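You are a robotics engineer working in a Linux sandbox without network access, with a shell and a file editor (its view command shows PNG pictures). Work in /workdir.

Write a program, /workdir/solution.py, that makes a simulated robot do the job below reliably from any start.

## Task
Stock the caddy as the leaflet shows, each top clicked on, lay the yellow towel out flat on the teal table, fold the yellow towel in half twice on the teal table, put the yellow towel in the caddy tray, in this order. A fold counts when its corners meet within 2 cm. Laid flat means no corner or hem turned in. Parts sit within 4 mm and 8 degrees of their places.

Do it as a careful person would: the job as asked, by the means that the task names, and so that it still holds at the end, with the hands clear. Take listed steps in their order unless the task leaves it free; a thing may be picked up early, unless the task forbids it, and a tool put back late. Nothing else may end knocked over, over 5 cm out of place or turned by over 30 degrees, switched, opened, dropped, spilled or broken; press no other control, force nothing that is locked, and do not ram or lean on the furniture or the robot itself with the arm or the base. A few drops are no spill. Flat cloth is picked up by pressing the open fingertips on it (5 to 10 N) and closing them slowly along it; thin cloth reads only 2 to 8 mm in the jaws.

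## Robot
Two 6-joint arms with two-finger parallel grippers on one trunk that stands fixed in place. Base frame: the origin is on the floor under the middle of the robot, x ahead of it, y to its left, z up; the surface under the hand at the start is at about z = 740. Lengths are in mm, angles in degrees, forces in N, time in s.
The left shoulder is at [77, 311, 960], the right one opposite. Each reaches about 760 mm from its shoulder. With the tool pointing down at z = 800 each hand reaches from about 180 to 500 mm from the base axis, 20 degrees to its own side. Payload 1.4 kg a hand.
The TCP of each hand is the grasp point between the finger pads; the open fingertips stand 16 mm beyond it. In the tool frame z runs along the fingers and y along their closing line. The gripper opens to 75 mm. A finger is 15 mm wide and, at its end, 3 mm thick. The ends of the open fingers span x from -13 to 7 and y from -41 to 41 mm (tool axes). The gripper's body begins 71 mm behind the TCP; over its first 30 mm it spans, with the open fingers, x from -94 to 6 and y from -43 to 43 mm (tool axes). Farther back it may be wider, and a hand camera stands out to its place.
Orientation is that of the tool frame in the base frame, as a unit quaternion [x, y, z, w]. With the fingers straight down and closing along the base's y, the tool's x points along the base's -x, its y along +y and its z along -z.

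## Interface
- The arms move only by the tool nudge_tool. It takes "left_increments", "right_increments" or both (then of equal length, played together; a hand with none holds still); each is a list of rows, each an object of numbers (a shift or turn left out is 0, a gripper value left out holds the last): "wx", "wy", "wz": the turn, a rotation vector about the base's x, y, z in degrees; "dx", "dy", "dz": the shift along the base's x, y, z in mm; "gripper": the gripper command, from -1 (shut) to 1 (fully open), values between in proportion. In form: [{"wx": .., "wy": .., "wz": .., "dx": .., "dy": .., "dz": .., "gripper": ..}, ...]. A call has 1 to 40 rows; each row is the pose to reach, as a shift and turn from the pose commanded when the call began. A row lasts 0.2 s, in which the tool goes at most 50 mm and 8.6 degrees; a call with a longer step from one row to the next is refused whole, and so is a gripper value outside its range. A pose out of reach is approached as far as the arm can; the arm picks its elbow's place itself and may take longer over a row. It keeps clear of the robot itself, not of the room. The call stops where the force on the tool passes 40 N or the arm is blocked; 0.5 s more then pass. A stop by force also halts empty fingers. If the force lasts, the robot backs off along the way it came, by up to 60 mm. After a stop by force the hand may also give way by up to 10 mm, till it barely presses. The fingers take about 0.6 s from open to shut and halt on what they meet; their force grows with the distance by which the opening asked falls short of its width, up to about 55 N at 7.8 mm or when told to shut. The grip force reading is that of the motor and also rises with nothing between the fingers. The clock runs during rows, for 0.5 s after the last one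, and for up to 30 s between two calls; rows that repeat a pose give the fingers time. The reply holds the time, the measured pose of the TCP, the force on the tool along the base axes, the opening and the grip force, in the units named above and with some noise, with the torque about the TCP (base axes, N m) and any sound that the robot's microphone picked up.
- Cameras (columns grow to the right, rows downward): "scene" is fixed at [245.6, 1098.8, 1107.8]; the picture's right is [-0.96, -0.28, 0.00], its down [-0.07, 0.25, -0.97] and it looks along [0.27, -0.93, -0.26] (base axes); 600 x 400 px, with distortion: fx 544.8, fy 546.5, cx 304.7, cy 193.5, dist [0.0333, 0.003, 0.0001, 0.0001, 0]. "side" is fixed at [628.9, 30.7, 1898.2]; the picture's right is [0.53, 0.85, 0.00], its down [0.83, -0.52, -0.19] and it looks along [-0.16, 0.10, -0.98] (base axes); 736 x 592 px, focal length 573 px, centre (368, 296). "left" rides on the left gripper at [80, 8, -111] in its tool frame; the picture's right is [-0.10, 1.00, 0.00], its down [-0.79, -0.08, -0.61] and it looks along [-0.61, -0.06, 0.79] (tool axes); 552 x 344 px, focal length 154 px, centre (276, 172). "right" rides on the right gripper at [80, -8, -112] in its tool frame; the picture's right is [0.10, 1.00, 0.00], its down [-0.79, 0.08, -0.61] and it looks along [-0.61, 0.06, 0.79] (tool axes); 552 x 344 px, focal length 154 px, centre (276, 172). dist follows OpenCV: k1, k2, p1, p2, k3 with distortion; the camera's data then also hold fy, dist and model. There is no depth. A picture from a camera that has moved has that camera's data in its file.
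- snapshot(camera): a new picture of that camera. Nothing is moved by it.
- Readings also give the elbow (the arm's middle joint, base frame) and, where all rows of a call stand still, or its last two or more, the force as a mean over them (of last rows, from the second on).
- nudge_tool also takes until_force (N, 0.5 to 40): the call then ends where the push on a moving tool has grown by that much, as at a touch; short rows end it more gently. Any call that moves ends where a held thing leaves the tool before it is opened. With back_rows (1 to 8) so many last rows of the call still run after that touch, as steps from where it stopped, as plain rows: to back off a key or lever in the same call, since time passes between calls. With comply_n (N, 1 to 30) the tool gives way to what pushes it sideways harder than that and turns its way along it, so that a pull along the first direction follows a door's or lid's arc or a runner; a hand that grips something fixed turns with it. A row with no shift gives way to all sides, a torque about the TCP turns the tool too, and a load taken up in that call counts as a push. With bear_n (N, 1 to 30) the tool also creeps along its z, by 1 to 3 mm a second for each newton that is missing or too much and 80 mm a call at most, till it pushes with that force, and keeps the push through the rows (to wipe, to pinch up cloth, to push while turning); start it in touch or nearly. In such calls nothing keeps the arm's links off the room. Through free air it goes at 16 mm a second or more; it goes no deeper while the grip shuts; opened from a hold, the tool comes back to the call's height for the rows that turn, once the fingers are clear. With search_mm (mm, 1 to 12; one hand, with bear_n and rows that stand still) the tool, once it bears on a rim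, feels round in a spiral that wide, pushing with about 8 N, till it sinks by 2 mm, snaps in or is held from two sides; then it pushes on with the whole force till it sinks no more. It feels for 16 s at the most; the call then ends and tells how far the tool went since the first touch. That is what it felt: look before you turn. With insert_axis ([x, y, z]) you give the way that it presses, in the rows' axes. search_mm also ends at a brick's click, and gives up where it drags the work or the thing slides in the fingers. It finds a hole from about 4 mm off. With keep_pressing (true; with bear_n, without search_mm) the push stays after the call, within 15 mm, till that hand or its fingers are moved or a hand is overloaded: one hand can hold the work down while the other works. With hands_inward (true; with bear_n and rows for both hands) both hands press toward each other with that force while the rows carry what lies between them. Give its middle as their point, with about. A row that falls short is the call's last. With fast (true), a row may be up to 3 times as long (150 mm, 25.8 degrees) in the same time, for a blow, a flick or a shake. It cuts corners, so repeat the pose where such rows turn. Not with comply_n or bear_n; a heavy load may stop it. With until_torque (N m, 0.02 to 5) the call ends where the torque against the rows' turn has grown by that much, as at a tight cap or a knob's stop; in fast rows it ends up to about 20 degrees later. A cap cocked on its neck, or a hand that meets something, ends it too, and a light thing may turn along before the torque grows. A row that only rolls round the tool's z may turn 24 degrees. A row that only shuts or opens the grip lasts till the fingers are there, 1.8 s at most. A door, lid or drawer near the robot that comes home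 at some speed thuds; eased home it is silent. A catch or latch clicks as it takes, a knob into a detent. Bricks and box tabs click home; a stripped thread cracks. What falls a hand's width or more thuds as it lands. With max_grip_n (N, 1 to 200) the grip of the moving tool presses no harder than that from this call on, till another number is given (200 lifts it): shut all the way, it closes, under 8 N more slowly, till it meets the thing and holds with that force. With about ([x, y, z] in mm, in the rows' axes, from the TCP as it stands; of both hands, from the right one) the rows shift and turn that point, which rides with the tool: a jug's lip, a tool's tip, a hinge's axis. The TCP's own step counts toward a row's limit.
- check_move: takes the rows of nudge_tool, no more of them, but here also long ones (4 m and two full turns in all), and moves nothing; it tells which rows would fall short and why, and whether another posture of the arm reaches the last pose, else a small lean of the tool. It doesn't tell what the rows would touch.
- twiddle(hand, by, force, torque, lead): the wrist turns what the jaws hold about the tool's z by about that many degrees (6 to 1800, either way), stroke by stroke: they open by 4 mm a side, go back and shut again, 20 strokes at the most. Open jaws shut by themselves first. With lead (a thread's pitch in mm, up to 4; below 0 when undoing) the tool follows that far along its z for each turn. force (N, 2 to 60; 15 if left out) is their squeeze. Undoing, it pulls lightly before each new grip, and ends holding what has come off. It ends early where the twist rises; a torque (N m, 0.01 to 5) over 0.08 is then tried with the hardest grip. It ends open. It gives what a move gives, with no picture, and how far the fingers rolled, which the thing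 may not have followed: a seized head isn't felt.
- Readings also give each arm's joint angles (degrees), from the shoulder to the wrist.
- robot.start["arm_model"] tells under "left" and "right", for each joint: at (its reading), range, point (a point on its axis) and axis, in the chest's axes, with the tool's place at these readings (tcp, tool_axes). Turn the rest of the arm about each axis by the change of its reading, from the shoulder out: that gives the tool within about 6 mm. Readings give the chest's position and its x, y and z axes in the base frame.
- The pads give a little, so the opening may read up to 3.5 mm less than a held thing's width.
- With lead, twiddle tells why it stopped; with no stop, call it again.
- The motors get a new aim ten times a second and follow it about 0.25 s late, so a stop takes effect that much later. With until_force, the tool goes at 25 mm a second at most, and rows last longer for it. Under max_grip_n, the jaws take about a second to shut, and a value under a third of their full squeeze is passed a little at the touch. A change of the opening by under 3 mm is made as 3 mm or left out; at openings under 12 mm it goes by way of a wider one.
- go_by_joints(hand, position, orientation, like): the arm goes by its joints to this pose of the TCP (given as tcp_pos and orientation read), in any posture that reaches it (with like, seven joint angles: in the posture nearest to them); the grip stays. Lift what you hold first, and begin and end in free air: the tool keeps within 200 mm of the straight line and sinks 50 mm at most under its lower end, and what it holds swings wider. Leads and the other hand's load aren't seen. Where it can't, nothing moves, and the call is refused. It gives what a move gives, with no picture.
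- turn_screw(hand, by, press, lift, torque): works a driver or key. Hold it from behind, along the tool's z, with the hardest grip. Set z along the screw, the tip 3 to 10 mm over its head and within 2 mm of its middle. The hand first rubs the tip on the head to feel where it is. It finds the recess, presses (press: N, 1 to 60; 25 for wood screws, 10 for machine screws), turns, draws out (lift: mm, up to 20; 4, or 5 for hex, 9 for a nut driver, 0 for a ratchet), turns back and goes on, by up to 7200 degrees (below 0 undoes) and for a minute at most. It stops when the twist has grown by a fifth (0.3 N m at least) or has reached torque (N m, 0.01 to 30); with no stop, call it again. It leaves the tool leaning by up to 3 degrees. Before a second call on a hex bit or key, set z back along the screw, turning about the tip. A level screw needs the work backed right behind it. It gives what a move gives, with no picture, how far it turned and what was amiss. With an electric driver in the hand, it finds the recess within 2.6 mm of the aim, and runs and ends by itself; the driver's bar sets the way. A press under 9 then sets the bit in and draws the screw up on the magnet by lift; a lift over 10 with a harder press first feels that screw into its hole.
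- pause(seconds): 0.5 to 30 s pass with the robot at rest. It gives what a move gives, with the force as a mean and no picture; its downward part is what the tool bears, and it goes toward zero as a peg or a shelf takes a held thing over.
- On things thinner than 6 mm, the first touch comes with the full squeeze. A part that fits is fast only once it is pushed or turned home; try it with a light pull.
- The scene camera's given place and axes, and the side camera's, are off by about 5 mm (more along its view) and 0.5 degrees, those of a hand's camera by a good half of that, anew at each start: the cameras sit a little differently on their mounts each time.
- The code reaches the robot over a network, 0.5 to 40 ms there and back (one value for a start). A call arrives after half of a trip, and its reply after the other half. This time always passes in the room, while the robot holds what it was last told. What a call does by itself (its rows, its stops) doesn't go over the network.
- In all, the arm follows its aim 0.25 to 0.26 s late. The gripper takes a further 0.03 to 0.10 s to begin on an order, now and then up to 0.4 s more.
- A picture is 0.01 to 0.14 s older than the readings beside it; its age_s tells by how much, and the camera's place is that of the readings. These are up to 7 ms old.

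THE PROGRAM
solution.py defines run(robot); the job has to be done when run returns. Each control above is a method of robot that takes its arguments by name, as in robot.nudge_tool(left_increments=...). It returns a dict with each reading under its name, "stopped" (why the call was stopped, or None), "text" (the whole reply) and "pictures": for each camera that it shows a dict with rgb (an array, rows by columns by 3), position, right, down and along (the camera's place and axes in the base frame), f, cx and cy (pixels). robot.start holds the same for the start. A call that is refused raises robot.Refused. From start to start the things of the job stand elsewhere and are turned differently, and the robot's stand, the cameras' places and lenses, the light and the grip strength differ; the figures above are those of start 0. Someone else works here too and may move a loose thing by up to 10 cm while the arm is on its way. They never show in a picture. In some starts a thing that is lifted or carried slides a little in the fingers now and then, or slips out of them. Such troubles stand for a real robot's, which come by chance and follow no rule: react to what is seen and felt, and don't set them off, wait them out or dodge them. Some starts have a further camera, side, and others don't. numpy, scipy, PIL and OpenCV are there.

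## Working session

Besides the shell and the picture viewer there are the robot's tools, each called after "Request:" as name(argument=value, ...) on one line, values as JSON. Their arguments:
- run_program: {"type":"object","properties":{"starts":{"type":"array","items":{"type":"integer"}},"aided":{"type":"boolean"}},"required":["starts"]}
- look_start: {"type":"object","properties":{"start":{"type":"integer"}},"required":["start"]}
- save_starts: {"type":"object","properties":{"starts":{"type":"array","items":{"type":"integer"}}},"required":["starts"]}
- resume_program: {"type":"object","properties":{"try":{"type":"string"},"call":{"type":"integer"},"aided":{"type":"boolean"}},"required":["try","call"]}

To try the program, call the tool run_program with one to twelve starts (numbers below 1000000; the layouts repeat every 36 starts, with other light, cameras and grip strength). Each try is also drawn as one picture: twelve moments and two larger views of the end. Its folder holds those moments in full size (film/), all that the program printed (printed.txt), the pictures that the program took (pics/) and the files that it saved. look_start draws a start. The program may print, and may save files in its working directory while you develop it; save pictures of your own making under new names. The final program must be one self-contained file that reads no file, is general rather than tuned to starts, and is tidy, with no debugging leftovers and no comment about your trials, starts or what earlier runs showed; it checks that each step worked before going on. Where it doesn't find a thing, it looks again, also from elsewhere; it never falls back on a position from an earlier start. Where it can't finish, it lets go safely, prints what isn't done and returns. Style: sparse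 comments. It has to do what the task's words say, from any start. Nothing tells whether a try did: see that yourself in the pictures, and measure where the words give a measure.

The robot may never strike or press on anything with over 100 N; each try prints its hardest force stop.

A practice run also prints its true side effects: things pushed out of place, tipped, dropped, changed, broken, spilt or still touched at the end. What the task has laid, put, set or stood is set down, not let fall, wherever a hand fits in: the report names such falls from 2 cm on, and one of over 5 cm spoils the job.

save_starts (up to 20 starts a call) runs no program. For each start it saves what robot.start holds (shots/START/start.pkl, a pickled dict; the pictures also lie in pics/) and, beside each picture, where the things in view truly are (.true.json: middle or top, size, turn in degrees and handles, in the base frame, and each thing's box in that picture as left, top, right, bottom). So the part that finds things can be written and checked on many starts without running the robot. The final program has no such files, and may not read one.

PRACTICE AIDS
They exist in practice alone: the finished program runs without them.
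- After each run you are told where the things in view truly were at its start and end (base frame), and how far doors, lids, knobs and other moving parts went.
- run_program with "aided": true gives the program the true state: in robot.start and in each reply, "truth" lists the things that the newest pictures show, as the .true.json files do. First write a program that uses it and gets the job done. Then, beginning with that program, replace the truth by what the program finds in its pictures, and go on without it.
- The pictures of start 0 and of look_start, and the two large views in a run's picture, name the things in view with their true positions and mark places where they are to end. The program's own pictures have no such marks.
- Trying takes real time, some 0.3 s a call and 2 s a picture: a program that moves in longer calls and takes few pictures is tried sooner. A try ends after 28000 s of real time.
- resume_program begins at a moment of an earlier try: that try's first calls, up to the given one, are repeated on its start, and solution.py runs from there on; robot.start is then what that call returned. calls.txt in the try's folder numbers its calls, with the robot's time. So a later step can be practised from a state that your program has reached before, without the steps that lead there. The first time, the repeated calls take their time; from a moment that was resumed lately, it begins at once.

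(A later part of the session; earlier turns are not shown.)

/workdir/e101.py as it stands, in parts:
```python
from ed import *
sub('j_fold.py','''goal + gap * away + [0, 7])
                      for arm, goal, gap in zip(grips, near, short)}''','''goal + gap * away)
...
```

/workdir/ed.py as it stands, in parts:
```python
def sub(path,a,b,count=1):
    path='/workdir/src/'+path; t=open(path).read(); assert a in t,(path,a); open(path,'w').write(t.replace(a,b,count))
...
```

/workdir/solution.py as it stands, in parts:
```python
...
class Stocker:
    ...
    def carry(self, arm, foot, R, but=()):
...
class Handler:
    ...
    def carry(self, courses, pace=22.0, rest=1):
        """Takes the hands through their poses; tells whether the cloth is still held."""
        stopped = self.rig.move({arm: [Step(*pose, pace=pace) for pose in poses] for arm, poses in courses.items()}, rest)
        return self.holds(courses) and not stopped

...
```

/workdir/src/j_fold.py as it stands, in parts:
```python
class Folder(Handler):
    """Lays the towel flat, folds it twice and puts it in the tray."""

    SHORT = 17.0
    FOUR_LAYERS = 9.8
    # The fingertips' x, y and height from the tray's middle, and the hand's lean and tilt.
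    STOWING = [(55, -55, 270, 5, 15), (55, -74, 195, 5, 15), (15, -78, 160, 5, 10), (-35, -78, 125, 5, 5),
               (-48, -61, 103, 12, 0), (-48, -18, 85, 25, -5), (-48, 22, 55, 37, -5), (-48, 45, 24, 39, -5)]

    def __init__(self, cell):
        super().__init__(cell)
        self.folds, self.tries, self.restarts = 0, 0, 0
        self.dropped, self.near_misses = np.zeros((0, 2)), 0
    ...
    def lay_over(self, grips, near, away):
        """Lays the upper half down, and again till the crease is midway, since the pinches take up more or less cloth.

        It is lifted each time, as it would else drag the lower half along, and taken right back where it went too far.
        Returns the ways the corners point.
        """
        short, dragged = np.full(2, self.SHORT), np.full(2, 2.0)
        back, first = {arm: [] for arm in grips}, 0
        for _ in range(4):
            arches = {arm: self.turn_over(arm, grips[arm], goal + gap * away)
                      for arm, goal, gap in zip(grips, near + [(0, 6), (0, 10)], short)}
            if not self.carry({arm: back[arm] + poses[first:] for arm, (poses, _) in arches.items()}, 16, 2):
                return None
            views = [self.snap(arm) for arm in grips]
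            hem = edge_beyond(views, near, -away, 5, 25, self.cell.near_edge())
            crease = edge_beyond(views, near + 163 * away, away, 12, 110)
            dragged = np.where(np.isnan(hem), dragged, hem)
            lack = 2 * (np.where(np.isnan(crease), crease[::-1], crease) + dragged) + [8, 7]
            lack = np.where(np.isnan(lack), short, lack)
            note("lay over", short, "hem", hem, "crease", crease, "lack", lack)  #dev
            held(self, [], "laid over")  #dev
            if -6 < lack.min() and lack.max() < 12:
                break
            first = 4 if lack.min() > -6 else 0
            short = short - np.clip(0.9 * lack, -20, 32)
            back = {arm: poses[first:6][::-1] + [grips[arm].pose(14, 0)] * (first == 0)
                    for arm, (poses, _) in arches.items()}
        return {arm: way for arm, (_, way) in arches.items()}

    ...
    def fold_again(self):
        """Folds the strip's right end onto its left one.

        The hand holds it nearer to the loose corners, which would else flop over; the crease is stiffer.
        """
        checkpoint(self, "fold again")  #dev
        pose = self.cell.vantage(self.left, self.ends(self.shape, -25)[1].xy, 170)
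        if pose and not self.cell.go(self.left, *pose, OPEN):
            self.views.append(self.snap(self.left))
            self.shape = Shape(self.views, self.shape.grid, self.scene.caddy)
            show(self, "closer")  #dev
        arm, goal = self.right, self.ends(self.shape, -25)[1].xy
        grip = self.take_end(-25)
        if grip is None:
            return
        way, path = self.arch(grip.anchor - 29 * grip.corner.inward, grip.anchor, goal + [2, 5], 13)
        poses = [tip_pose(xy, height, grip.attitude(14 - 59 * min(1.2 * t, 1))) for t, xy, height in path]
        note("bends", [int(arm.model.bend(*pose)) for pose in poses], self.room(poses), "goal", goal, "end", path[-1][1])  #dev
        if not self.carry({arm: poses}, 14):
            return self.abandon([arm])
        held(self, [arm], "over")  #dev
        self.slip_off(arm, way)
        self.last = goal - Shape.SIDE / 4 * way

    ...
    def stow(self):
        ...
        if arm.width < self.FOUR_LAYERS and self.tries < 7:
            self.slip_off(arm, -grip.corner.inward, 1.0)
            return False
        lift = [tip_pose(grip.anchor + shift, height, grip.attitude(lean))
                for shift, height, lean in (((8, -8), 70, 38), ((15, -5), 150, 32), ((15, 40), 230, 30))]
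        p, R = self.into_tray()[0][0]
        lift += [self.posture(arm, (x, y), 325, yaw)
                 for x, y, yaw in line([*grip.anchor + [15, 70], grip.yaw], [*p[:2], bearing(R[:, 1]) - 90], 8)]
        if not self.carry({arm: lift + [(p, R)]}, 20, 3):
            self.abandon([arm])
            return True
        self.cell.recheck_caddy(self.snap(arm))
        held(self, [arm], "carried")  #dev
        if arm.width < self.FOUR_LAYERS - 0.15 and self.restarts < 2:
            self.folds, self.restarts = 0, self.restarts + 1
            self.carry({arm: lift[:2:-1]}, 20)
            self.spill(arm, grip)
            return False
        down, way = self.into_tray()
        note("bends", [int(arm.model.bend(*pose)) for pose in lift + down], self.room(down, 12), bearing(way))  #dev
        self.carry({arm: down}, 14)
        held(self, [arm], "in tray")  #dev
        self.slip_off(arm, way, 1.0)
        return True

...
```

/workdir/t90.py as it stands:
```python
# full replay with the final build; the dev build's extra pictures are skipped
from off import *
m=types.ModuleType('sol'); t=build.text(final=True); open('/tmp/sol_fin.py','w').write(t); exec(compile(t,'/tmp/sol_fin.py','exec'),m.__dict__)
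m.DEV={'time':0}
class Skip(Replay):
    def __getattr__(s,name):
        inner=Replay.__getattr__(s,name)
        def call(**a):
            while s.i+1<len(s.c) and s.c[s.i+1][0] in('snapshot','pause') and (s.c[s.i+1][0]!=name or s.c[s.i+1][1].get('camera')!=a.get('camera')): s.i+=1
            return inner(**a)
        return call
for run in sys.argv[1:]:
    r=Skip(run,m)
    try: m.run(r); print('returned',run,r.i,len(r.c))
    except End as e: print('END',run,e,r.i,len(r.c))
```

```bash
cd /workdir && cp -r src src_v042 && cat > e102.py <<'EOF'
from ed import *
sub('j_fold.py','    SHORT = 17.0\n','')
sub('j_fold.py','short, dragged = np.full(2, self.SHORT), np.full(2, 2.0)','short, dragged = np.array([17.0, 13.0]), np.full(2, 2.0)')
sub('j_fold.py','near + [(0, 6), (0, 10)], short','near + [(0, 6), (0, 11)], short')
sub('j_fold.py','+ dragged) + [8, 7]','+ dragged) + [8, 9 + 0.18 * short[1]]')
sub('j_fold.py','if -6 < lack.min() and lack.max() < 12:','if -5 < lack.min() and lack.max() < 12:')
sub('j_fold.py','first = 4 if lack.min() > -6 else 0','first = 4 if lack.min() > -5 else 0')
sub('j_fold.py','if not self.carry({arm: poses}, 14):','if not self.carry({arm: poses}, 14, 2):')
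sub('j_fold.py','if not self.carry({arm: lift + [(p, R)]}, 20, 3):','if not self.carry({arm: lift + [(p, R)]}, 20, 4):')
sub('j_fold.py','self.carry({arm: down}, 14)','self.carry({arm: down}, 14, 2)')
EOF
python3 e102.py && grep -n "SHORT" src/*.py; python3 build.py final && python3 -m py_compile solution.py && python3 lint.py; (python3 t90.py 042_start397 > /tmp/a.txt 2>&1 & python3 t90.py 042_start425 > /tmp/b.txt 2>&1; wait); cat /tmp/a.txt /tmp/b.txt; grep -n "#dev\|note(\|open(\|pickle\|import " solution.py | head; grep -n "def lay_over" -A28 solution.py
```

```text
unused arg border view
attrs never read set()
returned 042_start397 261 262
returned 042_start425 258 259
6:import copy
7:import itertools
8:import re
10:import cv2
11:import numpy as np
2409:    def lay_over(self, grips, near, away):
2410-        """Lays the upper half down, and again till the crease is midway, since the pinches take up more or less cloth.
2411-
2412-        It is lifted each time, as it would else drag the lower half along, and taken right back where it went too far.
2413-        Returns the ways the corners point.
2414-        """
2415-        short, dragged = np.array([17.0, 13.0]), np.full(2, 2.0)
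2416-        back, first = {arm: [] for arm in grips}, 0
2417-        for _ in range(4):
2418-            arches = {arm: self.turn_over(arm, grips[arm], goal + gap * away)
2419-                      for arm, goal, gap in zip(grips, near + [(0, 6), (0, 11)], short)}
2420-            if not self.carry({arm: back[arm] + poses[first:] for arm, (poses, _) in arches.items()}, 16, 2):
2421-                return None
2422-            views = [self.snap(arm) for arm in grips]
2423-            hem = edge_beyond(views, near, -away, 5, 25, self.cell.near_edge())
2424-            crease = edge_beyond(views, near + 163 * away, away, 12, 110)
2425-            dragged = np.where(np.isnan(hem), dragged, hem)
2426-            lack = 2 * (np.where(np.isnan(crease), crease[::-1], crease) + dragged) + [8, 9 + 0.18 * short[1]]
2427-            lack = np.where(np.isnan(lack), short, lack)
2428-            if -5 < lack.min() and lack.max() < 12:
2429-                break
2430-            first = 4 if lack.min() > -5 else 0
2431-            short = short - np.clip(0.9 * lack, -20, 32)
2432-            back = {arm: poses[first:6][::-1] + [grips[arm].pose(14, 0)] * (first == 0)
2433-                    for arm, (poses, _) in arches.items()}
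2434-        return {arm: way for arm, (_, way) in arches.items()}
2435-
2436-    @staticmethod
2437-    def ends(shape, aside=0.0):
```

```bash
cd /workdir && head -40 solution.py; grep -n "#" solution.py; grep -n -i "start [0-9]\|trial\|earlier run\|batch\|debug\|todo\|truth" solution.py; grep -n "print(" solution.py
```

```text
"""Stock the caddy, lay the towel flat, fold it twice and put it in the tray.

The hand cameras first calibrate both arms against the caddy and the table. All places are
in that calibrated frame (mm), with the table's top at z = TABLE.
"""
import copy
import itertools
import re

import cv2
import numpy as np

TABLE = 740.0
TIP = 16.0
OPEN = 75.0
UP = np.array([0.0, 0.0, 1.0])
DOWN = np.diag([-1.0, 1.0, -1.0])
norm = np.linalg.norm


class Failure(Exception):
    pass


def turn(vector):
    return cv2.Rodrigues(np.asarray(vector, float))[0]


def turn_of(rotation):
    return cv2.Rodrigues(np.ascontiguousarray(rotation))[0].ravel()


def unit(vector):
    return vector / (norm(vector, axis=-1, keepdims=True) + 1e-12)


def cross(a, b):
    return a[..., 0] * b[..., 1] - a[..., 1] * b[..., 0]


94:    # Joint offsets, mount shift, mount turn, base shift, base tilt, sag of four joints per N m.
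287:    # Ranges of red, blue and lightness.
1230:    # x, y, height, yaw, tilt and lean of the left hand and of the right hand.
2180:    # The fingertips' x, y and height from the tray's middle, and the hand's lean and tilt.
2588:        print("Not done: %s (%s)." % ("; ".join(left), failure))
2592:        print("The hands are not parked (%s)." % failure)
```

Request:
run_program(starts=[434,436,444,447,448,450,454,457,459,462,464,465], aided=false)

```text
start 434: the program ran to its end; ended at 568 s after 325 calls; force stops 0; side effects: none; picture: runs/043_start434/film.png
truly, at the start (base frame, mm): wax tin middle [636.0, -157.0, 760.0], turned -37.0 degrees; wax applicator middle [383.0, -191.0, 759.0], turned 64.0 degrees; polish bottle middle [556.0, 4.0, 789.0], turned -73.0 degrees; wax tin lid middle [475.0, -114.0, 746.0], turned 28.0 degrees; polish cap middle [345.0, -83.0, 750.0], turned -77.0 degrees; applicator grip middle [573.0, -86.0, 754.0], turned -3.0 degrees; yellow towel middle [450.0, -425.0, 761.0], its own corners [[450.0, -418.0, 742.0], [383.0, -529.0, 764.0], [519.0, -501.0, 770.0], [494.0, -282.0, 743.0]], 34% lying open; teal table top [541.0, -150.0, 740.0], turned -90.0 degrees; caddy tray top [370.0, 190.0, 748.0], turned -90.0 degrees; waxing caddy middle [370.0, 155.0, 755.0], turned -90.0 degrees
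truly, at the end (base frame, mm): wax tin middle [299.0, 42.0, 768.0], turned 42.0 degrees; wax applicator middle [369.0, 42.0, 767.0], turned 79.0 degrees; polish bottle middle [442.0, 43.0, 797.0], turned -75.0 degrees; wax tin lid middle [299.0, 42.0, 784.0], turned -50.0 degrees; polish cap middle [442.0, 43.0, 842.0], turned -59.0 degrees; applicator grip middle [369.0, 42.0, 790.0], turned 75.0 degrees; yellow towel middle [353.0, 180.0, 765.0], its own corners [[295.0, 264.0, 751.0], [293.0, 268.0, 771.0], [292.0, 275.0, 760.0], [296.0, 274.0, 754.0]], 22% lying open; teal table top [541.0, -150.0, 740.0], turned -90.0 degrees; caddy tray top [370.0, 190.0, 748.0], turned -90.0 degrees; waxing caddy middle [370.0, 155.0, 755.0], turned -90.0 degrees

start 436: the program ran to its end; ended at 559 s after 313 calls; force stops 0; side effects: none; picture: runs/043_start436/film.png
truly, at the start (base frame, mm): wax tin middle [393.0, -69.0, 760.0], turned 145.0 degrees; wax applicator middle [433.0, 62.0, 759.0], turned 13.0 degrees; polish bottle middle [515.0, 84.0, 789.0], turned -35.0 degrees; wax tin lid middle [542.0, -6.0, 746.0], turned -95.0 degrees; polish cap middle [662.0, -65.0, 750.0], turned 154.0 degrees; applicator grip middle [641.0, 38.0, 754.0], turned -167.0 degrees; yellow towel middle [506.0, -260.0, 758.0], its own corners [[504.0, -254.0, 743.0], [470.0, -413.0, 743.0], [637.0, -328.0, 743.0], [534.0, -105.0, 743.0]], 39% lying open; teal table top [641.0, 0.0, 740.0], turned -90.0 degrees; caddy tray top [470.0, 340.0, 748.0], turned -90.0 degrees; waxing caddy middle [470.0, 305.0, 755.0], turned -90.0 degrees
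truly, at the end (base frame, mm): wax tin middle [398.0, 193.0, 768.0], turned 146.0 degrees; wax applicator middle [470.0, 193.0, 767.0], turned 45.0 degrees; polish bottle middle [542.0, 192.0, 797.0], turned -23.0 degrees; wax tin lid middle [398.0, 193.0, 784.0], turned -125.0 degrees; polish cap middle [542.0, 192.0, 842.0], turned -151.0 degrees; applicator grip middle [470.0, 193.0, 790.0], turned -158.0 degrees; yellow towel middle [457.0, 333.0, 764.0], its own corners [[391.0, 414.0, 772.0], [394.0, 427.0, 758.0], [392.0, 420.0, 755.0], [399.0, 420.0, 751.0]], 24% lying open; teal table top [641.0, 0.0, 740.0], turned -90.0 degrees; caddy tray top [470.0, 340.0, 748.0], turned -90.0 degrees; waxing caddy middle [470.0, 305.0, 755.0], turned -90.0 degrees

start 444: the program ran to its end; ended at 858 s after 429 calls; force stops 0; side effects: none; picture: runs/043_start444/film.png
truly, at the start (base frame, mm): wax tin middle [594.0, 8.0, 760.0], turned -84.0 degrees; wax applicator middle [352.0, -172.0, 759.0], turned -154.0 degrees; polish bottle middle [493.0, -17.0, 789.0], turned 85.0 degrees; wax tin lid middle [580.0, -131.0, 746.0], turned 56.0 degrees; polish cap middle [282.0, -22.0, 750.0], turned -132.0 degrees; applicator grip middle [260.0, -243.0, 754.0], turned -145.0 degrees; yellow towel middle [386.0, -383.0, 762.0], its own corners [[391.0, -399.0, 743.0], [282.0, -458.0, 751.0], [387.0, -489.0, 755.0], [499.0, -285.0, 743.0]], 31% lying open; teal table top [541.0, -100.0, 740.0], turned -90.0 degrees; caddy tray top [370.0, 240.0, 748.0], turned -90.0 degrees; waxing caddy middle [370.0, 205.0, 755.0], turned -90.0 degrees
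truly, at the end (base frame, mm): wax tin middle [298.0, 92.0, 768.0], turned -44.0 degrees; wax applicator middle [370.0, 93.0, 767.0], turned -129.0 degrees; polish bottle middle [442.0, 93.0, 797.0], turned 93.0 degrees; wax tin lid middle [298.0, 92.0, 784.0], turned 16.0 degrees; polish cap middle [442.0, 93.0, 842.0], turned -106.0 degrees; applicator grip middle [370.0, 93.0, 790.0], turned -109.0 degrees; yellow towel middle [357.0, 233.0, 764.0], its own corners [[294.0, 314.0, 751.0], [289.0, 318.0, 776.0], [293.0, 326.0, 761.0], [297.0, 328.0, 754.0]], 23% lying open; teal table top [541.0, -100.0, 740.0], turned -90.0 degrees; caddy tray top [370.0, 240.0, 748.0], turned -90.0 degrees; waxing caddy middle [370.0, 205.0, 755.0], turned -90.0 degrees; leaflet middle [674.0, 308.0, 873.0], turned -82.0 degrees

start 447: the program ran to its end; ended at 592 s after 324 calls; force stops 0; side effects: none; picture: runs/043_start447/film.png
truly, at the start (base frame, mm): wax tin middle [472.0, -56.0, 760.0], turned 91.0 degrees; wax applicator middle [279.0, -165.0, 759.0], turned 37.0 degrees; polish bottle middle [356.0, -88.0, 789.0], turned 84.0 degrees; wax tin lid middle [443.0, -169.0, 746.0], turned 59.0 degrees; polish cap middle [534.0, -95.0, 750.0], turned 118.0 degrees; applicator grip middle [206.0, -72.0, 754.0], turned 10.0 degrees; yellow towel middle [350.0, -427.0, 763.0], its own corners [[351.0, -413.0, 743.0], [307.0, -553.0, 746.0], [431.0, -504.0, 765.0], [407.0, -286.0, 743.0]], 32% lying open; teal table top [491.0, -150.0, 740.0], turned -90.0 degrees; caddy tray top [320.0, 190.0, 748.0], turned -90.0 degrees; waxing caddy middle [320.0, 155.0, 755.0], turned -90.0 degrees; leaflet middle [624.0, 262.0, 873.0], turned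 -92.0 degrees
truly, at the end (base frame, mm): wax tin middle [249.0, 43.0, 768.0], turned 33.0 degrees; wax applicator middle [320.0, 41.0, 767.0], turned 71.0 degrees; polish bottle middle [392.0, 42.0, 797.0], turned 102.0 degrees; wax tin lid middle [249.0, 43.0, 784.0], turned 64.0 degrees; polish cap middle [392.0, 42.0, 842.0], turned 177.0 degrees; applicator grip middle [320.0, 41.0, 790.0], turned -41.0 degrees; yellow towel middle [305.0, 185.0, 763.0], its own corners [[238.0, 266.0, 772.0], [243.0, 280.0, 759.0], [244.0, 276.0, 754.0], [240.0, 272.0, 751.0]], 24% lying open; teal table top [491.0, -150.0, 740.0], turned -90.0 degrees; caddy tray top [320.0, 190.0, 748.0], turned -90.0 degrees; waxing caddy middle [320.0, 155.0, 755.0], turned -90.0 degrees; leaflet middle [624.0, 262.0, 873.0], turned -92.0 degrees

start 448: the program ran to its end; ended at 658 s after 348 calls; force stops 0; side effects: none; picture: runs/043_start448/film.png
truly, at the start (base frame, mm): wax tin middle [250.0, -3.0, 760.0], turned -15.0 degrees; wax applicator middle [536.0, 22.0, 759.0], turned 10.0 degrees; polish bottle middle [507.0, -91.0, 789.0], turned -9.0 degrees; wax tin lid middle [386.0, -23.0, 746.0], turned -75.0 degrees; polish cap middle [291.0, -226.0, 750.0], turned 19.0 degrees; applicator grip middle [233.0, -165.0, 754.0], turned 144.0 degrees; yellow towel middle [318.0, -357.0, 762.0], its own corners [[331.0, -357.0, 743.0], [188.0, -435.0, 747.0], [326.0, -441.0, 777.0], [425.0, -268.0, 743.0]], 31% lying open; teal table top [491.0, -50.0, 740.0], turned -90.0 degrees; caddy tray top [320.0, 290.0, 748.0], turned -90.0 degrees; waxing caddy middle [320.0, 255.0, 755.0], turned -90.0 degrees; leaflet middle [604.0, 335.0, 873.0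], turned -95.0 degrees
truly, at the end (base frame, mm): wax tin middle [248.0, 143.0, 768.0], turned -42.0 degrees; wax applicator middle [319.0, 142.0, 767.0], turned -6.0 degrees; polish bottle middle [392.0, 141.0, 797.0], turned 40.0 degrees; wax tin lid middle [248.0, 143.0, 784.0], turned -115.0 degrees; polish cap middle [392.0, 141.0, 842.0], turned 59.0 degrees; applicator grip middle [319.0, 142.0, 790.0], turned 168.0 degrees; yellow towel middle [303.0, 284.0, 763.0], its own corners [[247.0, 381.0, 758.0], [251.0, 376.0, 766.0], [238.0, 366.0, 751.0], [246.0, 380.0, 753.0]], 24% lying open; teal table top [491.0, -50.0, 740.0], turned -90.0 degrees; caddy tray top [320.0, 290.0, 748.0], turned -90.0 degrees; waxing caddy middle [320.0, 255.0, 755.0], turned -90.0 degrees; leaflet middle [604.0, 335.0, 873.0], turned -95.0 degrees

start 450: the program ran to its end; ended at 472 s after 262 calls; force stops 0; side effects: none; picture: runs/043_start450/film.png
truly, at the start (base frame, mm): wax tin middle [435.0, 205.0, 760.0], turned -82.0 degrees; wax applicator middle [298.0, 147.0, 759.0], turned 13.0 degrees; polish bottle middle [538.0, 116.0, 789.0], turned 142.0 degrees; wax tin lid middle [652.0, 163.0, 746.0], turned 30.0 degrees; polish cap middle [451.0, 68.0, 750.0], turned -2.0 degrees; applicator grip middle [426.0, 126.0, 754.0], turned 81.0 degrees; yellow towel middle [474.0, -172.0, 759.0], its own corners [[467.0, -170.0, 742.0], [414.0, -322.0, 743.0], [565.0, -241.0, 748.0], [512.0, -24.0, 743.0]], 39% lying open; teal table top [591.0, 100.0, 740.0], turned -90.0 degrees; caddy tray top [420.0, 440.0, 748.0], turned -90.0 degrees; waxing caddy middle [420.0, 405.0, 755.0], turned -90.0 degrees
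truly, at the end (base frame, mm): wax tin middle [349.0, 293.0, 768.0], turned -100.0 degrees; wax applicator middle [420.0, 293.0, 767.0], turned 46.0 degrees; polish bottle middle [491.0, 292.0, 797.0], turned 163.0 degrees; wax tin lid middle [349.0, 293.0, 784.0], turned -17.0 degrees; polish cap middle [491.0, 292.0, 842.0], turned 29.0 degrees; applicator grip middle [420.0, 293.0, 790.0], turned 106.0 degrees; yellow towel middle [405.0, 435.0, 765.0], its own corners [[340.0, 523.0, 767.0], [341.0, 524.0, 758.0], [345.0, 523.0, 752.0], [344.0, 514.0, 751.0]], 23% lying open; teal table top [591.0, 100.0, 740.0], turned -90.0 degrees; caddy tray top [420.0, 440.0, 748.0], turned -90.0 degrees; waxing caddy middle [420.0, 405.0, 755.0], turned -90.0 degrees

start 454: the program ran to its end; ended at 639 s after 335 calls; force stops 0; side effects: none; picture: runs/043_start454/film.png
truly, at the start (base frame, mm): wax tin middle [407.0, -58.0, 760.0], turned 60.0 degrees; wax applicator middle [583.0, -83.0, 759.0], turned -60.0 degrees; polish bottle middle [314.0, -51.0, 789.0], turned -20.0 degrees; wax tin lid middle [593.0, -193.0, 746.0], turned -128.0 degrees; polish cap middle [310.0, -177.0, 750.0], turned -24.0 degrees; applicator grip middle [337.0, -277.0, 754.0], turned -151.0 degrees; yellow towel middle [380.0, -392.0, 763.0], its own corners [[392.0, -392.0, 743.0], [316.0, -500.0, 750.0], [433.0, -476.0, 764.0], [470.0, -283.0, 743.0]], 28% lying open; teal table top [591.0, -150.0, 740.0], turned -90.0 degrees; caddy tray top [420.0, 190.0, 748.0], turned -90.0 degrees; waxing caddy middle [420.0, 155.0, 755.0], turned -90.0 degrees
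truly, at the end (base frame, mm): wax tin middle [348.0, 43.0, 768.0], turned 63.0 degrees; wax applicator middle [419.0, 42.0, 767.0], turned 15.0 degrees; polish bottle middle [492.0, 43.0, 797.0], turned 3.0 degrees; wax tin lid middle [348.0, 43.0, 784.0], turned -156.0 degrees; polish cap middle [492.0, 43.0, 842.0], turned 7.0 degrees; applicator grip middle [419.0, 42.0, 790.0], turned -76.0 degrees; yellow towel middle [404.0, 179.0, 765.0], its own corners [[341.0, 265.0, 751.0], [343.0, 270.0, 773.0], [344.0, 273.0, 763.0], [352.0, 276.0, 759.0]], 23% lying open; teal table top [591.0, -150.0, 740.0], turned -90.0 degrees; caddy tray top [420.0, 190.0, 748.0], turned -90.0 degrees; waxing caddy middle [420.0, 155.0, 755.0], turned -90.0 degrees

start 457: the program ran to its end; ended at 1371 s after 745 calls; force stops 3, the hardest at 43 N; side effects: none; picture: runs/043_start457/film.png
truly, at the start (base frame, mm): wax tin middle [487.0, 62.0, 760.0], turned 1.0 degrees; wax applicator middle [258.0, 103.0, 759.0], turned 14.0 degrees; polish bottle middle [566.0, 43.0, 789.0], turned 145.0 degrees; wax tin lid middle [353.0, 106.0, 746.0], turned -101.0 degrees; polish cap middle [489.0, -81.0, 750.0], turned 1.0 degrees; applicator grip middle [385.0, 37.0, 754.0], turned 163.0 degrees; yellow towel middle [410.0, -303.0, 760.0], its own corners [[412.0, -305.0, 743.0], [325.0, -437.0, 750.0], [526.0, -318.0, 745.0], [471.0, -161.0, 743.0]], 33% lying open; teal table top [541.0, 0.0, 740.0], turned -90.0 degrees; caddy tray top [370.0, 340.0, 748.0], turned -90.0 degrees; waxing caddy middle [370.0, 305.0, 755.0], turned -90.0 degrees; leaflet middle [695.0, 309.0, 873.0], turned -89.0 degrees
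truly, at the end (base frame, mm): wax tin middle [487.0, 62.0, 760.0], turned 1.0 degrees; wax applicator middle [376.0, 191.0, 767.0], turned 56.0 degrees; polish bottle middle [447.0, 192.0, 797.0], turned 157.0 degrees; wax tin lid middle [353.0, 106.0, 746.0], turned -101.0 degrees; polish cap middle [447.0, 192.0, 842.0], turned 27.0 degrees; applicator grip middle [263.0, 42.0, 754.0], turned -125.0 degrees; yellow towel middle [410.0, -303.0, 760.0], its own corners [[412.0, -305.0, 743.0], [325.0, -437.0, 750.0], [526.0, -318.0, 745.0], [471.0, -161.0, 743.0]], 33% lying open; teal table top [541.0, 0.0, 740.0], turned -90.0 degrees; caddy tray top [373.0, 339.0, 748.0], turned -89.0 degrees; waxing caddy middle [374.0, 304.0, 755.0], turned -89.0 degrees
Not done: stock the caddy; lay the towel flat, fold it twice and put it in the tray (the grip is not in its place).

start 459: the program ran to its end; ended at 1568 s after 1430 calls; force stops 0; side effects: none; picture: runs/043_start459/film.png
truly, at the start (base frame, mm): wax tin middle [556.0, 148.0, 760.0], turned -15.0 degrees; wax applicator middle [419.0, -24.0, 759.0], turned -153.0 degrees; polish bottle middle [722.0, 80.0, 789.0], turned -124.0 degrees; wax tin lid middle [589.0, 34.0, 746.0], turned -99.0 degrees; polish cap middle [365.0, 111.0, 750.0], turned 121.0 degrees; applicator grip middle [450.0, 59.0, 754.0], turned -23.0 degrees; yellow towel middle [555.0, -204.0, 761.0], its own corners [[564.0, -210.0, 743.0], [430.0, -293.0, 753.0], [583.0, -288.0, 780.0], [653.0, -107.0, 743.0]], 31% lying open; teal table top [641.0, 50.0, 740.0], turned -90.0 degrees; caddy tray top [470.0, 390.0, 748.0], turned -90.0 degrees; waxing caddy middle [470.0, 355.0, 755.0], turned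 -90.0 degrees
truly, at the end (base frame, mm): wax tin middle [398.0, 242.0, 768.0], turned -23.0 degrees; wax applicator middle [469.0, 242.0, 767.0], turned -120.0 degrees; polish bottle middle [541.0, 242.0, 797.0], turned -126.0 degrees; wax tin lid middle [398.0, 242.0, 784.0], turned -23.0 degrees; polish cap middle [541.0, 242.0, 842.0], turned 145.0 degrees; applicator grip middle [469.0, 242.0, 790.0], turned 2.0 degrees; yellow towel middle [494.0, -111.0, 743.0], its own corners [[652.0, -273.0, 747.0], [329.0, -272.0, 743.0], [336.0, 58.0, 743.0], [659.0, 45.0, 746.0]], 100% lying open; teal table top [641.0, 50.0, 740.0], turned -90.0 degrees; caddy tray top [470.0, 390.0, 748.0], turned -90.0 degrees; leaflet middle [752.0, 381.0, 873.0], turned -82.0 degrees; waxing caddy middle [470.0, 355.0, 755.0], turned -90.0 degrees
Not done: lay the towel flat, fold it twice and put it in the tray (the towel would not come out right).

start 462: the program ran to its end; ended at 494 s after 292 calls; force stops 0; side effects: none; picture: runs/043_start462/film.png
truly, at the start (base frame, mm): wax tin middle [238.0, 92.0, 760.0], turned 7.0 degrees; wax applicator middle [524.0, 107.0, 759.0], turned 37.0 degrees; polish bottle middle [372.0, 14.0, 789.0], turned -22.0 degrees; wax tin lid middle [495.0, -51.0, 746.0], turned 5.0 degrees; polish cap middle [441.0, 79.0, 750.0], turned 159.0 degrees; applicator grip middle [298.0, -86.0, 754.0], turned -91.0 degrees; yellow towel middle [356.0, -255.0, 761.0], its own corners [[359.0, -258.0, 743.0], [312.0, -403.0, 743.0], [435.0, -331.0, 743.0], [401.0, -117.0, 743.0]], 37% lying open; teal table top [491.0, 0.0, 740.0], turned -90.0 degrees; caddy tray top [320.0, 340.0, 748.0], turned -90.0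 degrees; waxing caddy middle [320.0, 305.0, 755.0], turned -90.0 degrees; leaflet middle [681.0, 421.0, 873.0], turned -99.0 degrees
truly, at the end (base frame, mm): wax tin middle [249.0, 192.0, 768.0], turned 6.0 degrees; wax applicator middle [319.0, 192.0, 767.0], turned 82.0 degrees; polish bottle middle [393.0, 192.0, 797.0], turned 4.0 degrees; wax tin lid middle [249.0, 192.0, 784.0], turned 87.0 degrees; polish cap middle [393.0, 192.0, 842.0], turned 171.0 degrees; applicator grip middle [319.0, 192.0, 790.0], turned -146.0 degrees; yellow towel middle [300.0, 333.0, 763.0], its own corners [[243.0, 429.0, 760.0], [244.0, 423.0, 770.0], [240.0, 418.0, 751.0], [241.0, 428.0, 752.0]], 24% lying open; teal table top [491.0, 0.0, 740.0], turned -90.0 degrees; caddy tray top [320.0, 340.0, 748.0], turned -90.0 degrees; waxing caddy middle [320.0, 305.0, 755.0], turned -90.0 degrees; leaflet middle [681.0, 421.0, 873.0], turned -99.0 degrees

start 464: the program ran to its end; ended at 611 s after 335 calls; force stops 0; side effects: none; picture: runs/043_start464/film.png
truly, at the start (base frame, mm): wax tin middle [450.0, 9.0, 760.0], turned -166.0 degrees; wax applicator middle [350.0, -97.0, 759.0], turned -144.0 degrees; polish bottle middle [559.0, 23.0, 789.0], turned 66.0 degrees; wax tin lid middle [654.0, -10.0, 746.0], turned -73.0 degrees; polish cap middle [328.0, -8.0, 750.0], turned 58.0 degrees; applicator grip middle [507.0, -87.0, 754.0], turned -124.0 degrees; yellow towel middle [445.0, -342.0, 760.0], its own corners [[441.0, -343.0, 743.0], [398.0, -489.0, 743.0], [572.0, -398.0, 743.0], [475.0, -194.0, 743.0]], 38% lying open; teal table top [591.0, -50.0, 740.0], turned -90.0 degrees; caddy tray top [420.0, 290.0, 748.0],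 turned -90.0 degrees; waxing caddy middle [420.0, 255.0, 755.0], turned -90.0 degrees
truly, at the end (base frame, mm): wax tin middle [348.0, 142.0, 768.0], turned -162.0 degrees; wax applicator middle [419.0, 142.0, 767.0], turned -112.0 degrees; polish bottle middle [492.0, 143.0, 797.0], turned 75.0 degrees; wax tin lid middle [348.0, 142.0, 784.0], turned -42.0 degrees; polish cap middle [492.0, 143.0, 842.0], turned 88.0 degrees; applicator grip middle [419.0, 142.0, 790.0], turned -106.0 degrees; yellow towel middle [408.0, 281.0, 764.0], its own corners [[340.0, 369.0, 755.0], [345.0, 375.0, 756.0], [344.0, 362.0, 774.0], [341.0, 365.0, 751.0]], 23% lying open; teal table top [591.0, -50.0, 740.0], turned -90.0 degrees; caddy tray top [420.0, 290.0, 748.0], turned -90.0 degrees; waxing caddy middle [420.0, 255.0, 755.0], turned -90.0 degrees

start 465: the program ran to its end; ended at 1134 s after 532 calls; force stops 0; side effects: none; picture: runs/043_start465/film.png
truly, at the start (base frame, mm): wax tin middle [313.0, -196.0, 760.0], turned -124.0 degrees; wax applicator middle [382.0, 8.0, 759.0], turned 13.0 degrees; polish bottle middle [637.0, -39.0, 789.0], turned 74.0 degrees; wax tin lid middle [530.0, -22.0, 746.0], turned 145.0 degrees; polish cap middle [412.0, -78.0, 750.0], turned 92.0 degrees; applicator grip middle [581.0, -192.0, 754.0], turned 132.0 degrees; yellow towel middle [387.0, -390.0, 764.0], its own corners [[395.0, -380.0, 743.0], [287.0, -489.0, 743.0], [416.0, -470.0, 776.0], [474.0, -279.0, 743.0]], 28% lying open; teal table top [591.0, -100.0, 740.0], turned -90.0 degrees; caddy tray top [420.0, 240.0, 748.0], turned -90.0 degrees; waxing caddy middle [420.0, 205.0, 755.0], turned -90.0 degrees
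truly, at the end (base frame, mm): wax tin middle [349.0, 92.0, 768.0], turned -97.0 degrees; wax applicator middle [421.0, 92.0, 767.0], turned 57.0 degrees; polish bottle middle [492.0, 93.0, 797.0], turned 123.0 degrees; wax tin lid middle [349.0, 92.0, 784.0], turned 101.0 degrees; polish cap middle [492.0, 93.0, 842.0], turned 113.0 degrees; applicator grip middle [421.0, 92.0, 790.0], turned -161.0 degrees; yellow towel middle [405.0, 235.0, 763.0], its own corners [[350.0, 319.0, 770.0], [340.0, 334.0, 760.0], [339.0, 329.0, 751.0], [352.0, 322.0, 751.0]], 25% lying open; teal table top [591.0, -100.0, 740.0], turned -90.0 degrees; caddy tray top [420.0, 240.0, 748.0], turned -90.0 degrees; waxing caddy middle [420.0, 205.0, 755.0], turned -90.0 degrees
```

```bash
cd /workdir; cmp solution.py runs/043_start434/solution.py && echo same; ls runs | tail -15; wc -l solution.py; cat runs/043_start457/printed.txt; cat runs/043_start459/printed.txt
```

```text
same
042_start422
042_start425
042_start431
043_start434
043_start436
043_start444
043_start447
043_start448
043_start450
043_start454
043_start457
043_start459
043_start462
043_start464
043_start465
2592 solution.py
Not done: stock the caddy; lay the towel flat, fold it twice and put it in the tray (the grip is not in its place).
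Not done: lay the towel flat, fold it twice and put it in the tray (the towel would not come out right).
```

View /workdir/runs/043_start457/film.png

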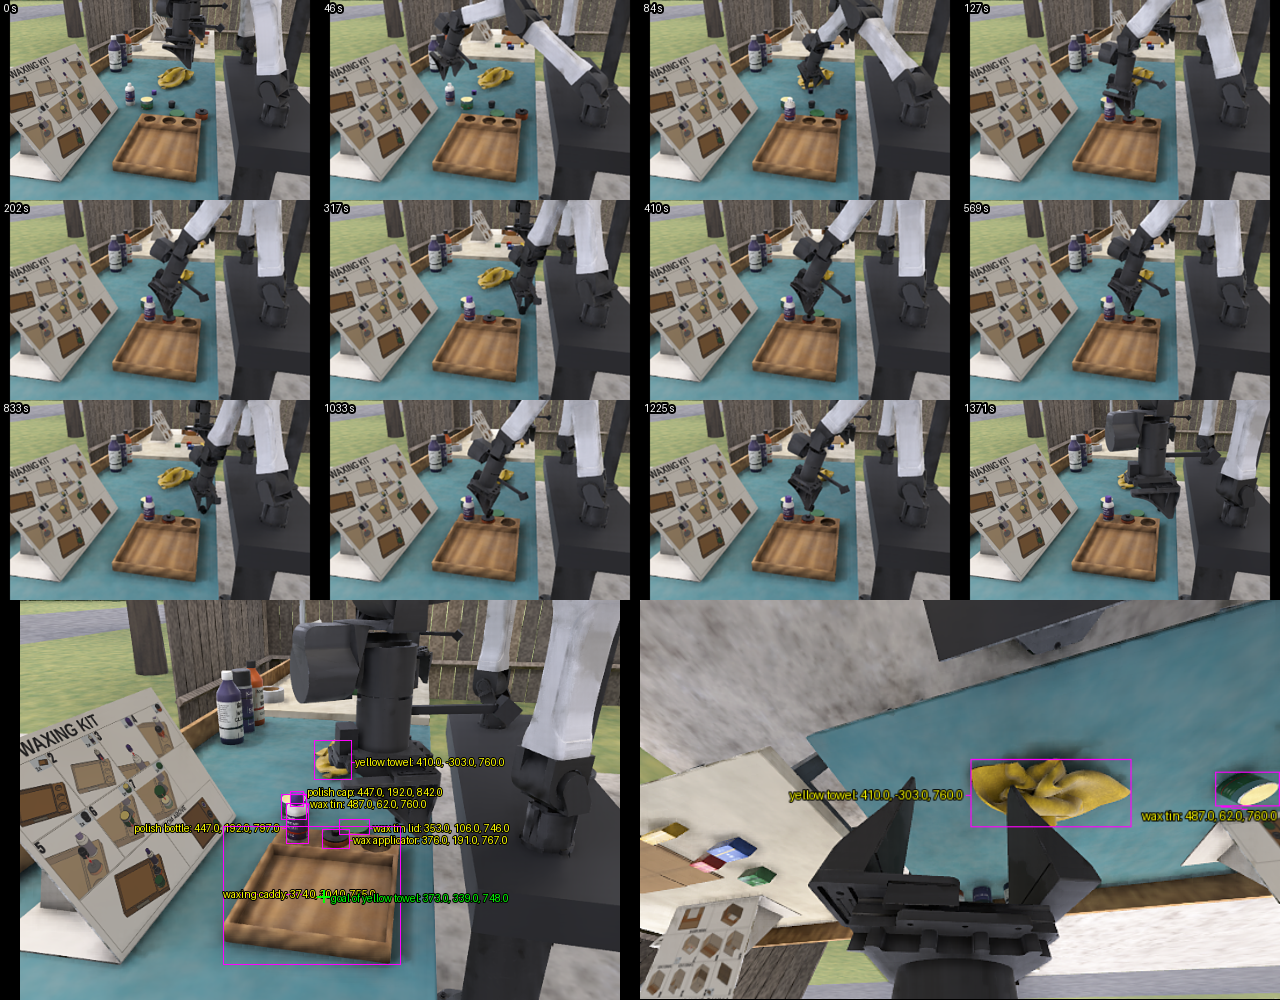

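View /workdir/runs/043_start459/film.png

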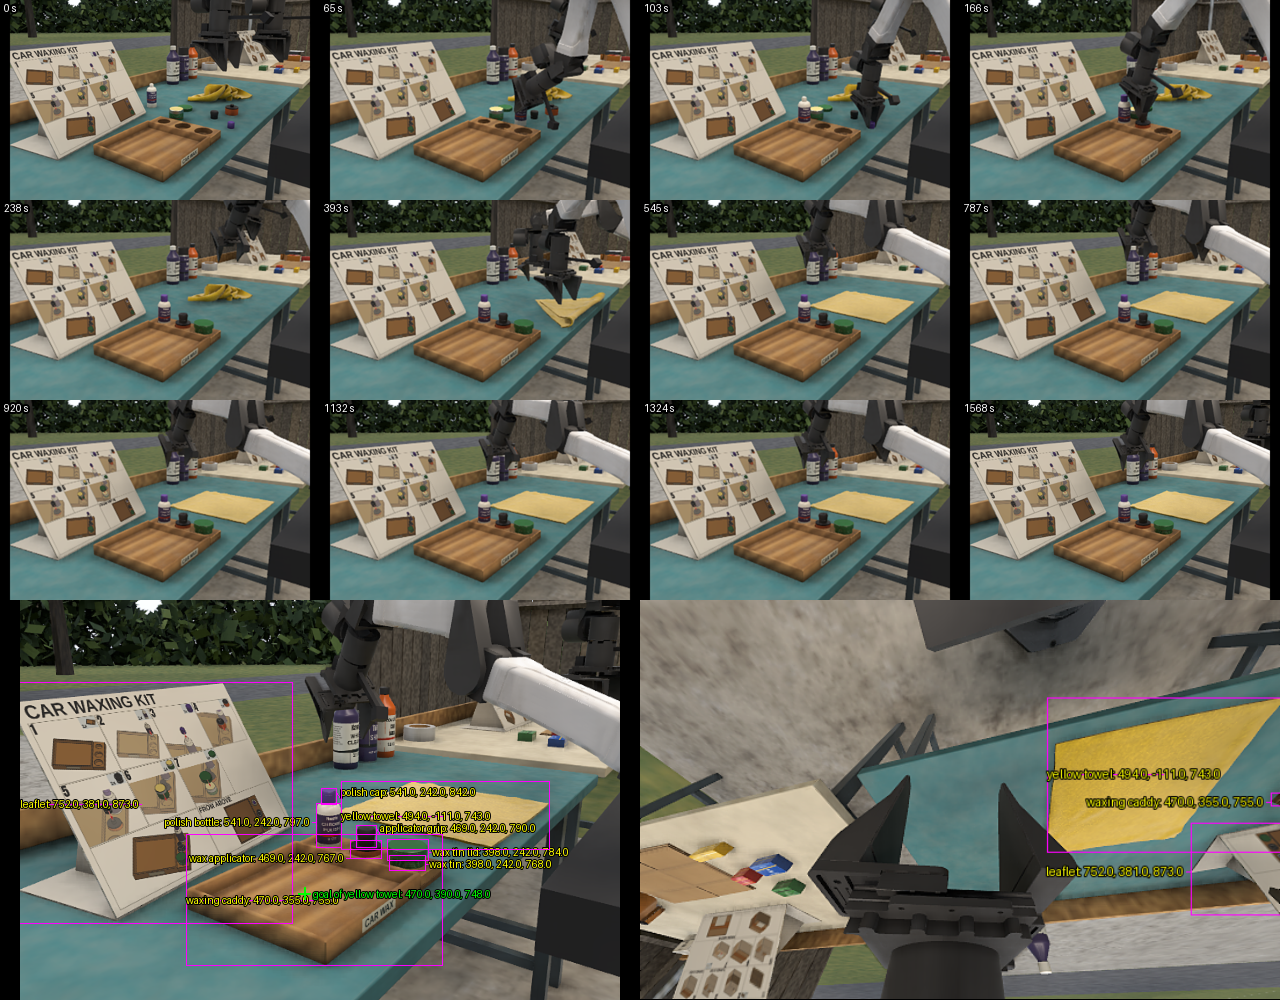

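```bash
cd /workdir; grep -n "" runs/043_start459/calls.txt | sed -n '1,3p'; awk '$0 ~ /./' runs/043_start459/calls.txt | grep -n -E " (4[7-9][0-9]|5[0-9][0-9])(\.[0-9])? ?s" | head -150 | cut -c1-220
```

```text
1:1 2.5 s nudge_tool
2:2 2.5 s snapshot
3:3 2.5 s snapshot
286:286 471.1 s nudge_tool
287:287 471.8 s nudge_tool
288:288 472.6 s nudge_tool
289:289 473.3 s nudge_tool
290:290 474.0 s nudge_tool
291:291 476.4 s nudge_tool
292:292 476.4 s snapshot
293:293 478.6 s nudge_tool
294:294 479.4 s nudge_tool
295:295 480.1 s nudge_tool
296:296 481.1 s nudge_tool
297:297 481.9 s nudge_tool
298:298 482.8 s nudge_tool
299:299 483.5 s nudge_tool
300:300 484.3 s nudge_tool
301:301 485.0 s nudge_tool
302:302 485.8 s nudge_tool
303:303 485.8 s snapshot
304:304 487.9 s pause
305:305 487.9 s snapshot
306:306 489.1 s nudge_tool
307:307 489.8 s nudge_tool
308:308 490.5 s nudge_tool
309:309 491.2 s nudge_tool
310:310 492.0 s nudge_tool
311:311 492.0 s snapshot
312:312 494.0 s pause
313:313 494.1 s snapshot
314:314 496.8 s nudge_tool
315:315 497.7 s nudge_tool
316:316 498.6 s nudge_tool
317:317 499.5 s nudge_tool
318:318 500.2 s nudge_tool
319:319 501.3 s nudge_tool
320:320 502.0 s nudge_tool
321:321 502.7 s nudge_tool
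322:322 503.5 s nudge_tool
323:323 504.2 s nudge_tool
324:324 504.2 s snapshot
325:325 506.3 s pause
326:326 506.3 s snapshot
327:327 508.8 s nudge_tool
328:328 509.5 s nudge_tool
329:329 510.2 s nudge_tool
330:330 511.1 s nudge_tool
331:331 511.8 s nudge_tool
332:332 514.2 s nudge_tool
333:333 514.2 s snapshot
334:334 516.5 s nudge_tool
335:335 517.3 s nudge_tool
336:336 518.0 s nudge_tool
337:337 518.7 s nudge_tool
338:338 519.4 s nudge_tool
339:339 520.3 s nudge_tool
340:340 521.2 s nudge_tool
341:341 521.9 s nudge_tool
342:342 522.7 s nudge_tool
343:343 523.4 s nudge_tool
344:344 523.4 s snapshot
345:345 525.5 s pause
346:346 525.5 s snapshot
347:347 528.2 s nudge_tool
348:348 528.9 s nudge_tool
349:349 529.7 s nudge_tool
350:350 530.4 s nudge_tool
351:351 531.1 s nudge_tool
352:352 533.5 s nudge_tool
353:353 533.5 s snapshot
354:354 535.9 s nudge_tool
355:355 536.8 s nudge_tool
356:356 537.6 s nudge_tool
357:357 538.3 s nudge_tool
358:358 539.2 s nudge_tool
359:359 540.1 s nudge_tool
360:360 540.9 s nudge_tool
361:361 541.6 s nudge_tool
362:362 542.3 s nudge_tool
363:363 543.0 s nudge_tool
364:364 543.0 s snapshot
365:365 545.1 s pause
366:366 545.1 s snapshot
367:367 547.5 s nudge_tool
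368:368 548.2 s nudge_tool
369:369 549.0 s nudge_tool
370:370 549.7 s nudge_tool
371:371 550.4 s nudge_tool
372:372 552.8 s nudge_tool
373:373 552.8 s snapshot
374:374 555.0 s nudge_tool
375:375 556.1 s nudge_tool
376:376 556.9 s nudge_tool
377:377 557.6 s nudge_tool
378:378 558.5 s nudge_tool
379:379 559.4 s nudge_tool
380:380 560.1 s nudge_tool
381:381 560.8 s nudge_tool
382:382 561.6 s nudge_tool
383:383 562.3 s nudge_tool
384:384 562.3 s snapshot
385:385 564.3 s pause
386:386 564.3 s snapshot
387:387 566.5 s nudge_tool
388:388 567.2 s nudge_tool
389:389 567.9 s nudge_tool
390:390 568.7 s nudge_tool
391:391 569.4 s nudge_tool
392:392 571.8 s nudge_tool
393:393 571.8 s snapshot
394:394 574.1 s nudge_tool
395:395 575.1 s nudge_tool
396:396 575.9 s nudge_tool
397:397 576.7 s nudge_tool
398:398 577.8 s nudge_tool
399:399 578.7 s nudge_tool
400:400 579.5 s nudge_tool
401:401 580.3 s nudge_tool
402:402 581.0 s nudge_tool
403:403 581.7 s nudge_tool
404:404 581.7 s snapshot
405:405 583.8 s pause
406:406 583.8 s snapshot
407:407 586.4 s nudge_tool
408:408 587.1 s nudge_tool
409:409 587.9 s nudge_tool
410:410 588.7 s nudge_tool
411:411 589.6 s nudge_tool
412:412 592.0 s nudge_tool
413:413 592.0 s snapshot
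414:414 594.6 s nudge_tool
415:415 595.3 s nudge_tool
416:416 596.1 s nudge_tool
417:417 596.9 s nudge_tool
418:418 597.6 s nudge_tool
419:419 598.6 s nudge_tool
420:420 599.3 s nudge_tool
```

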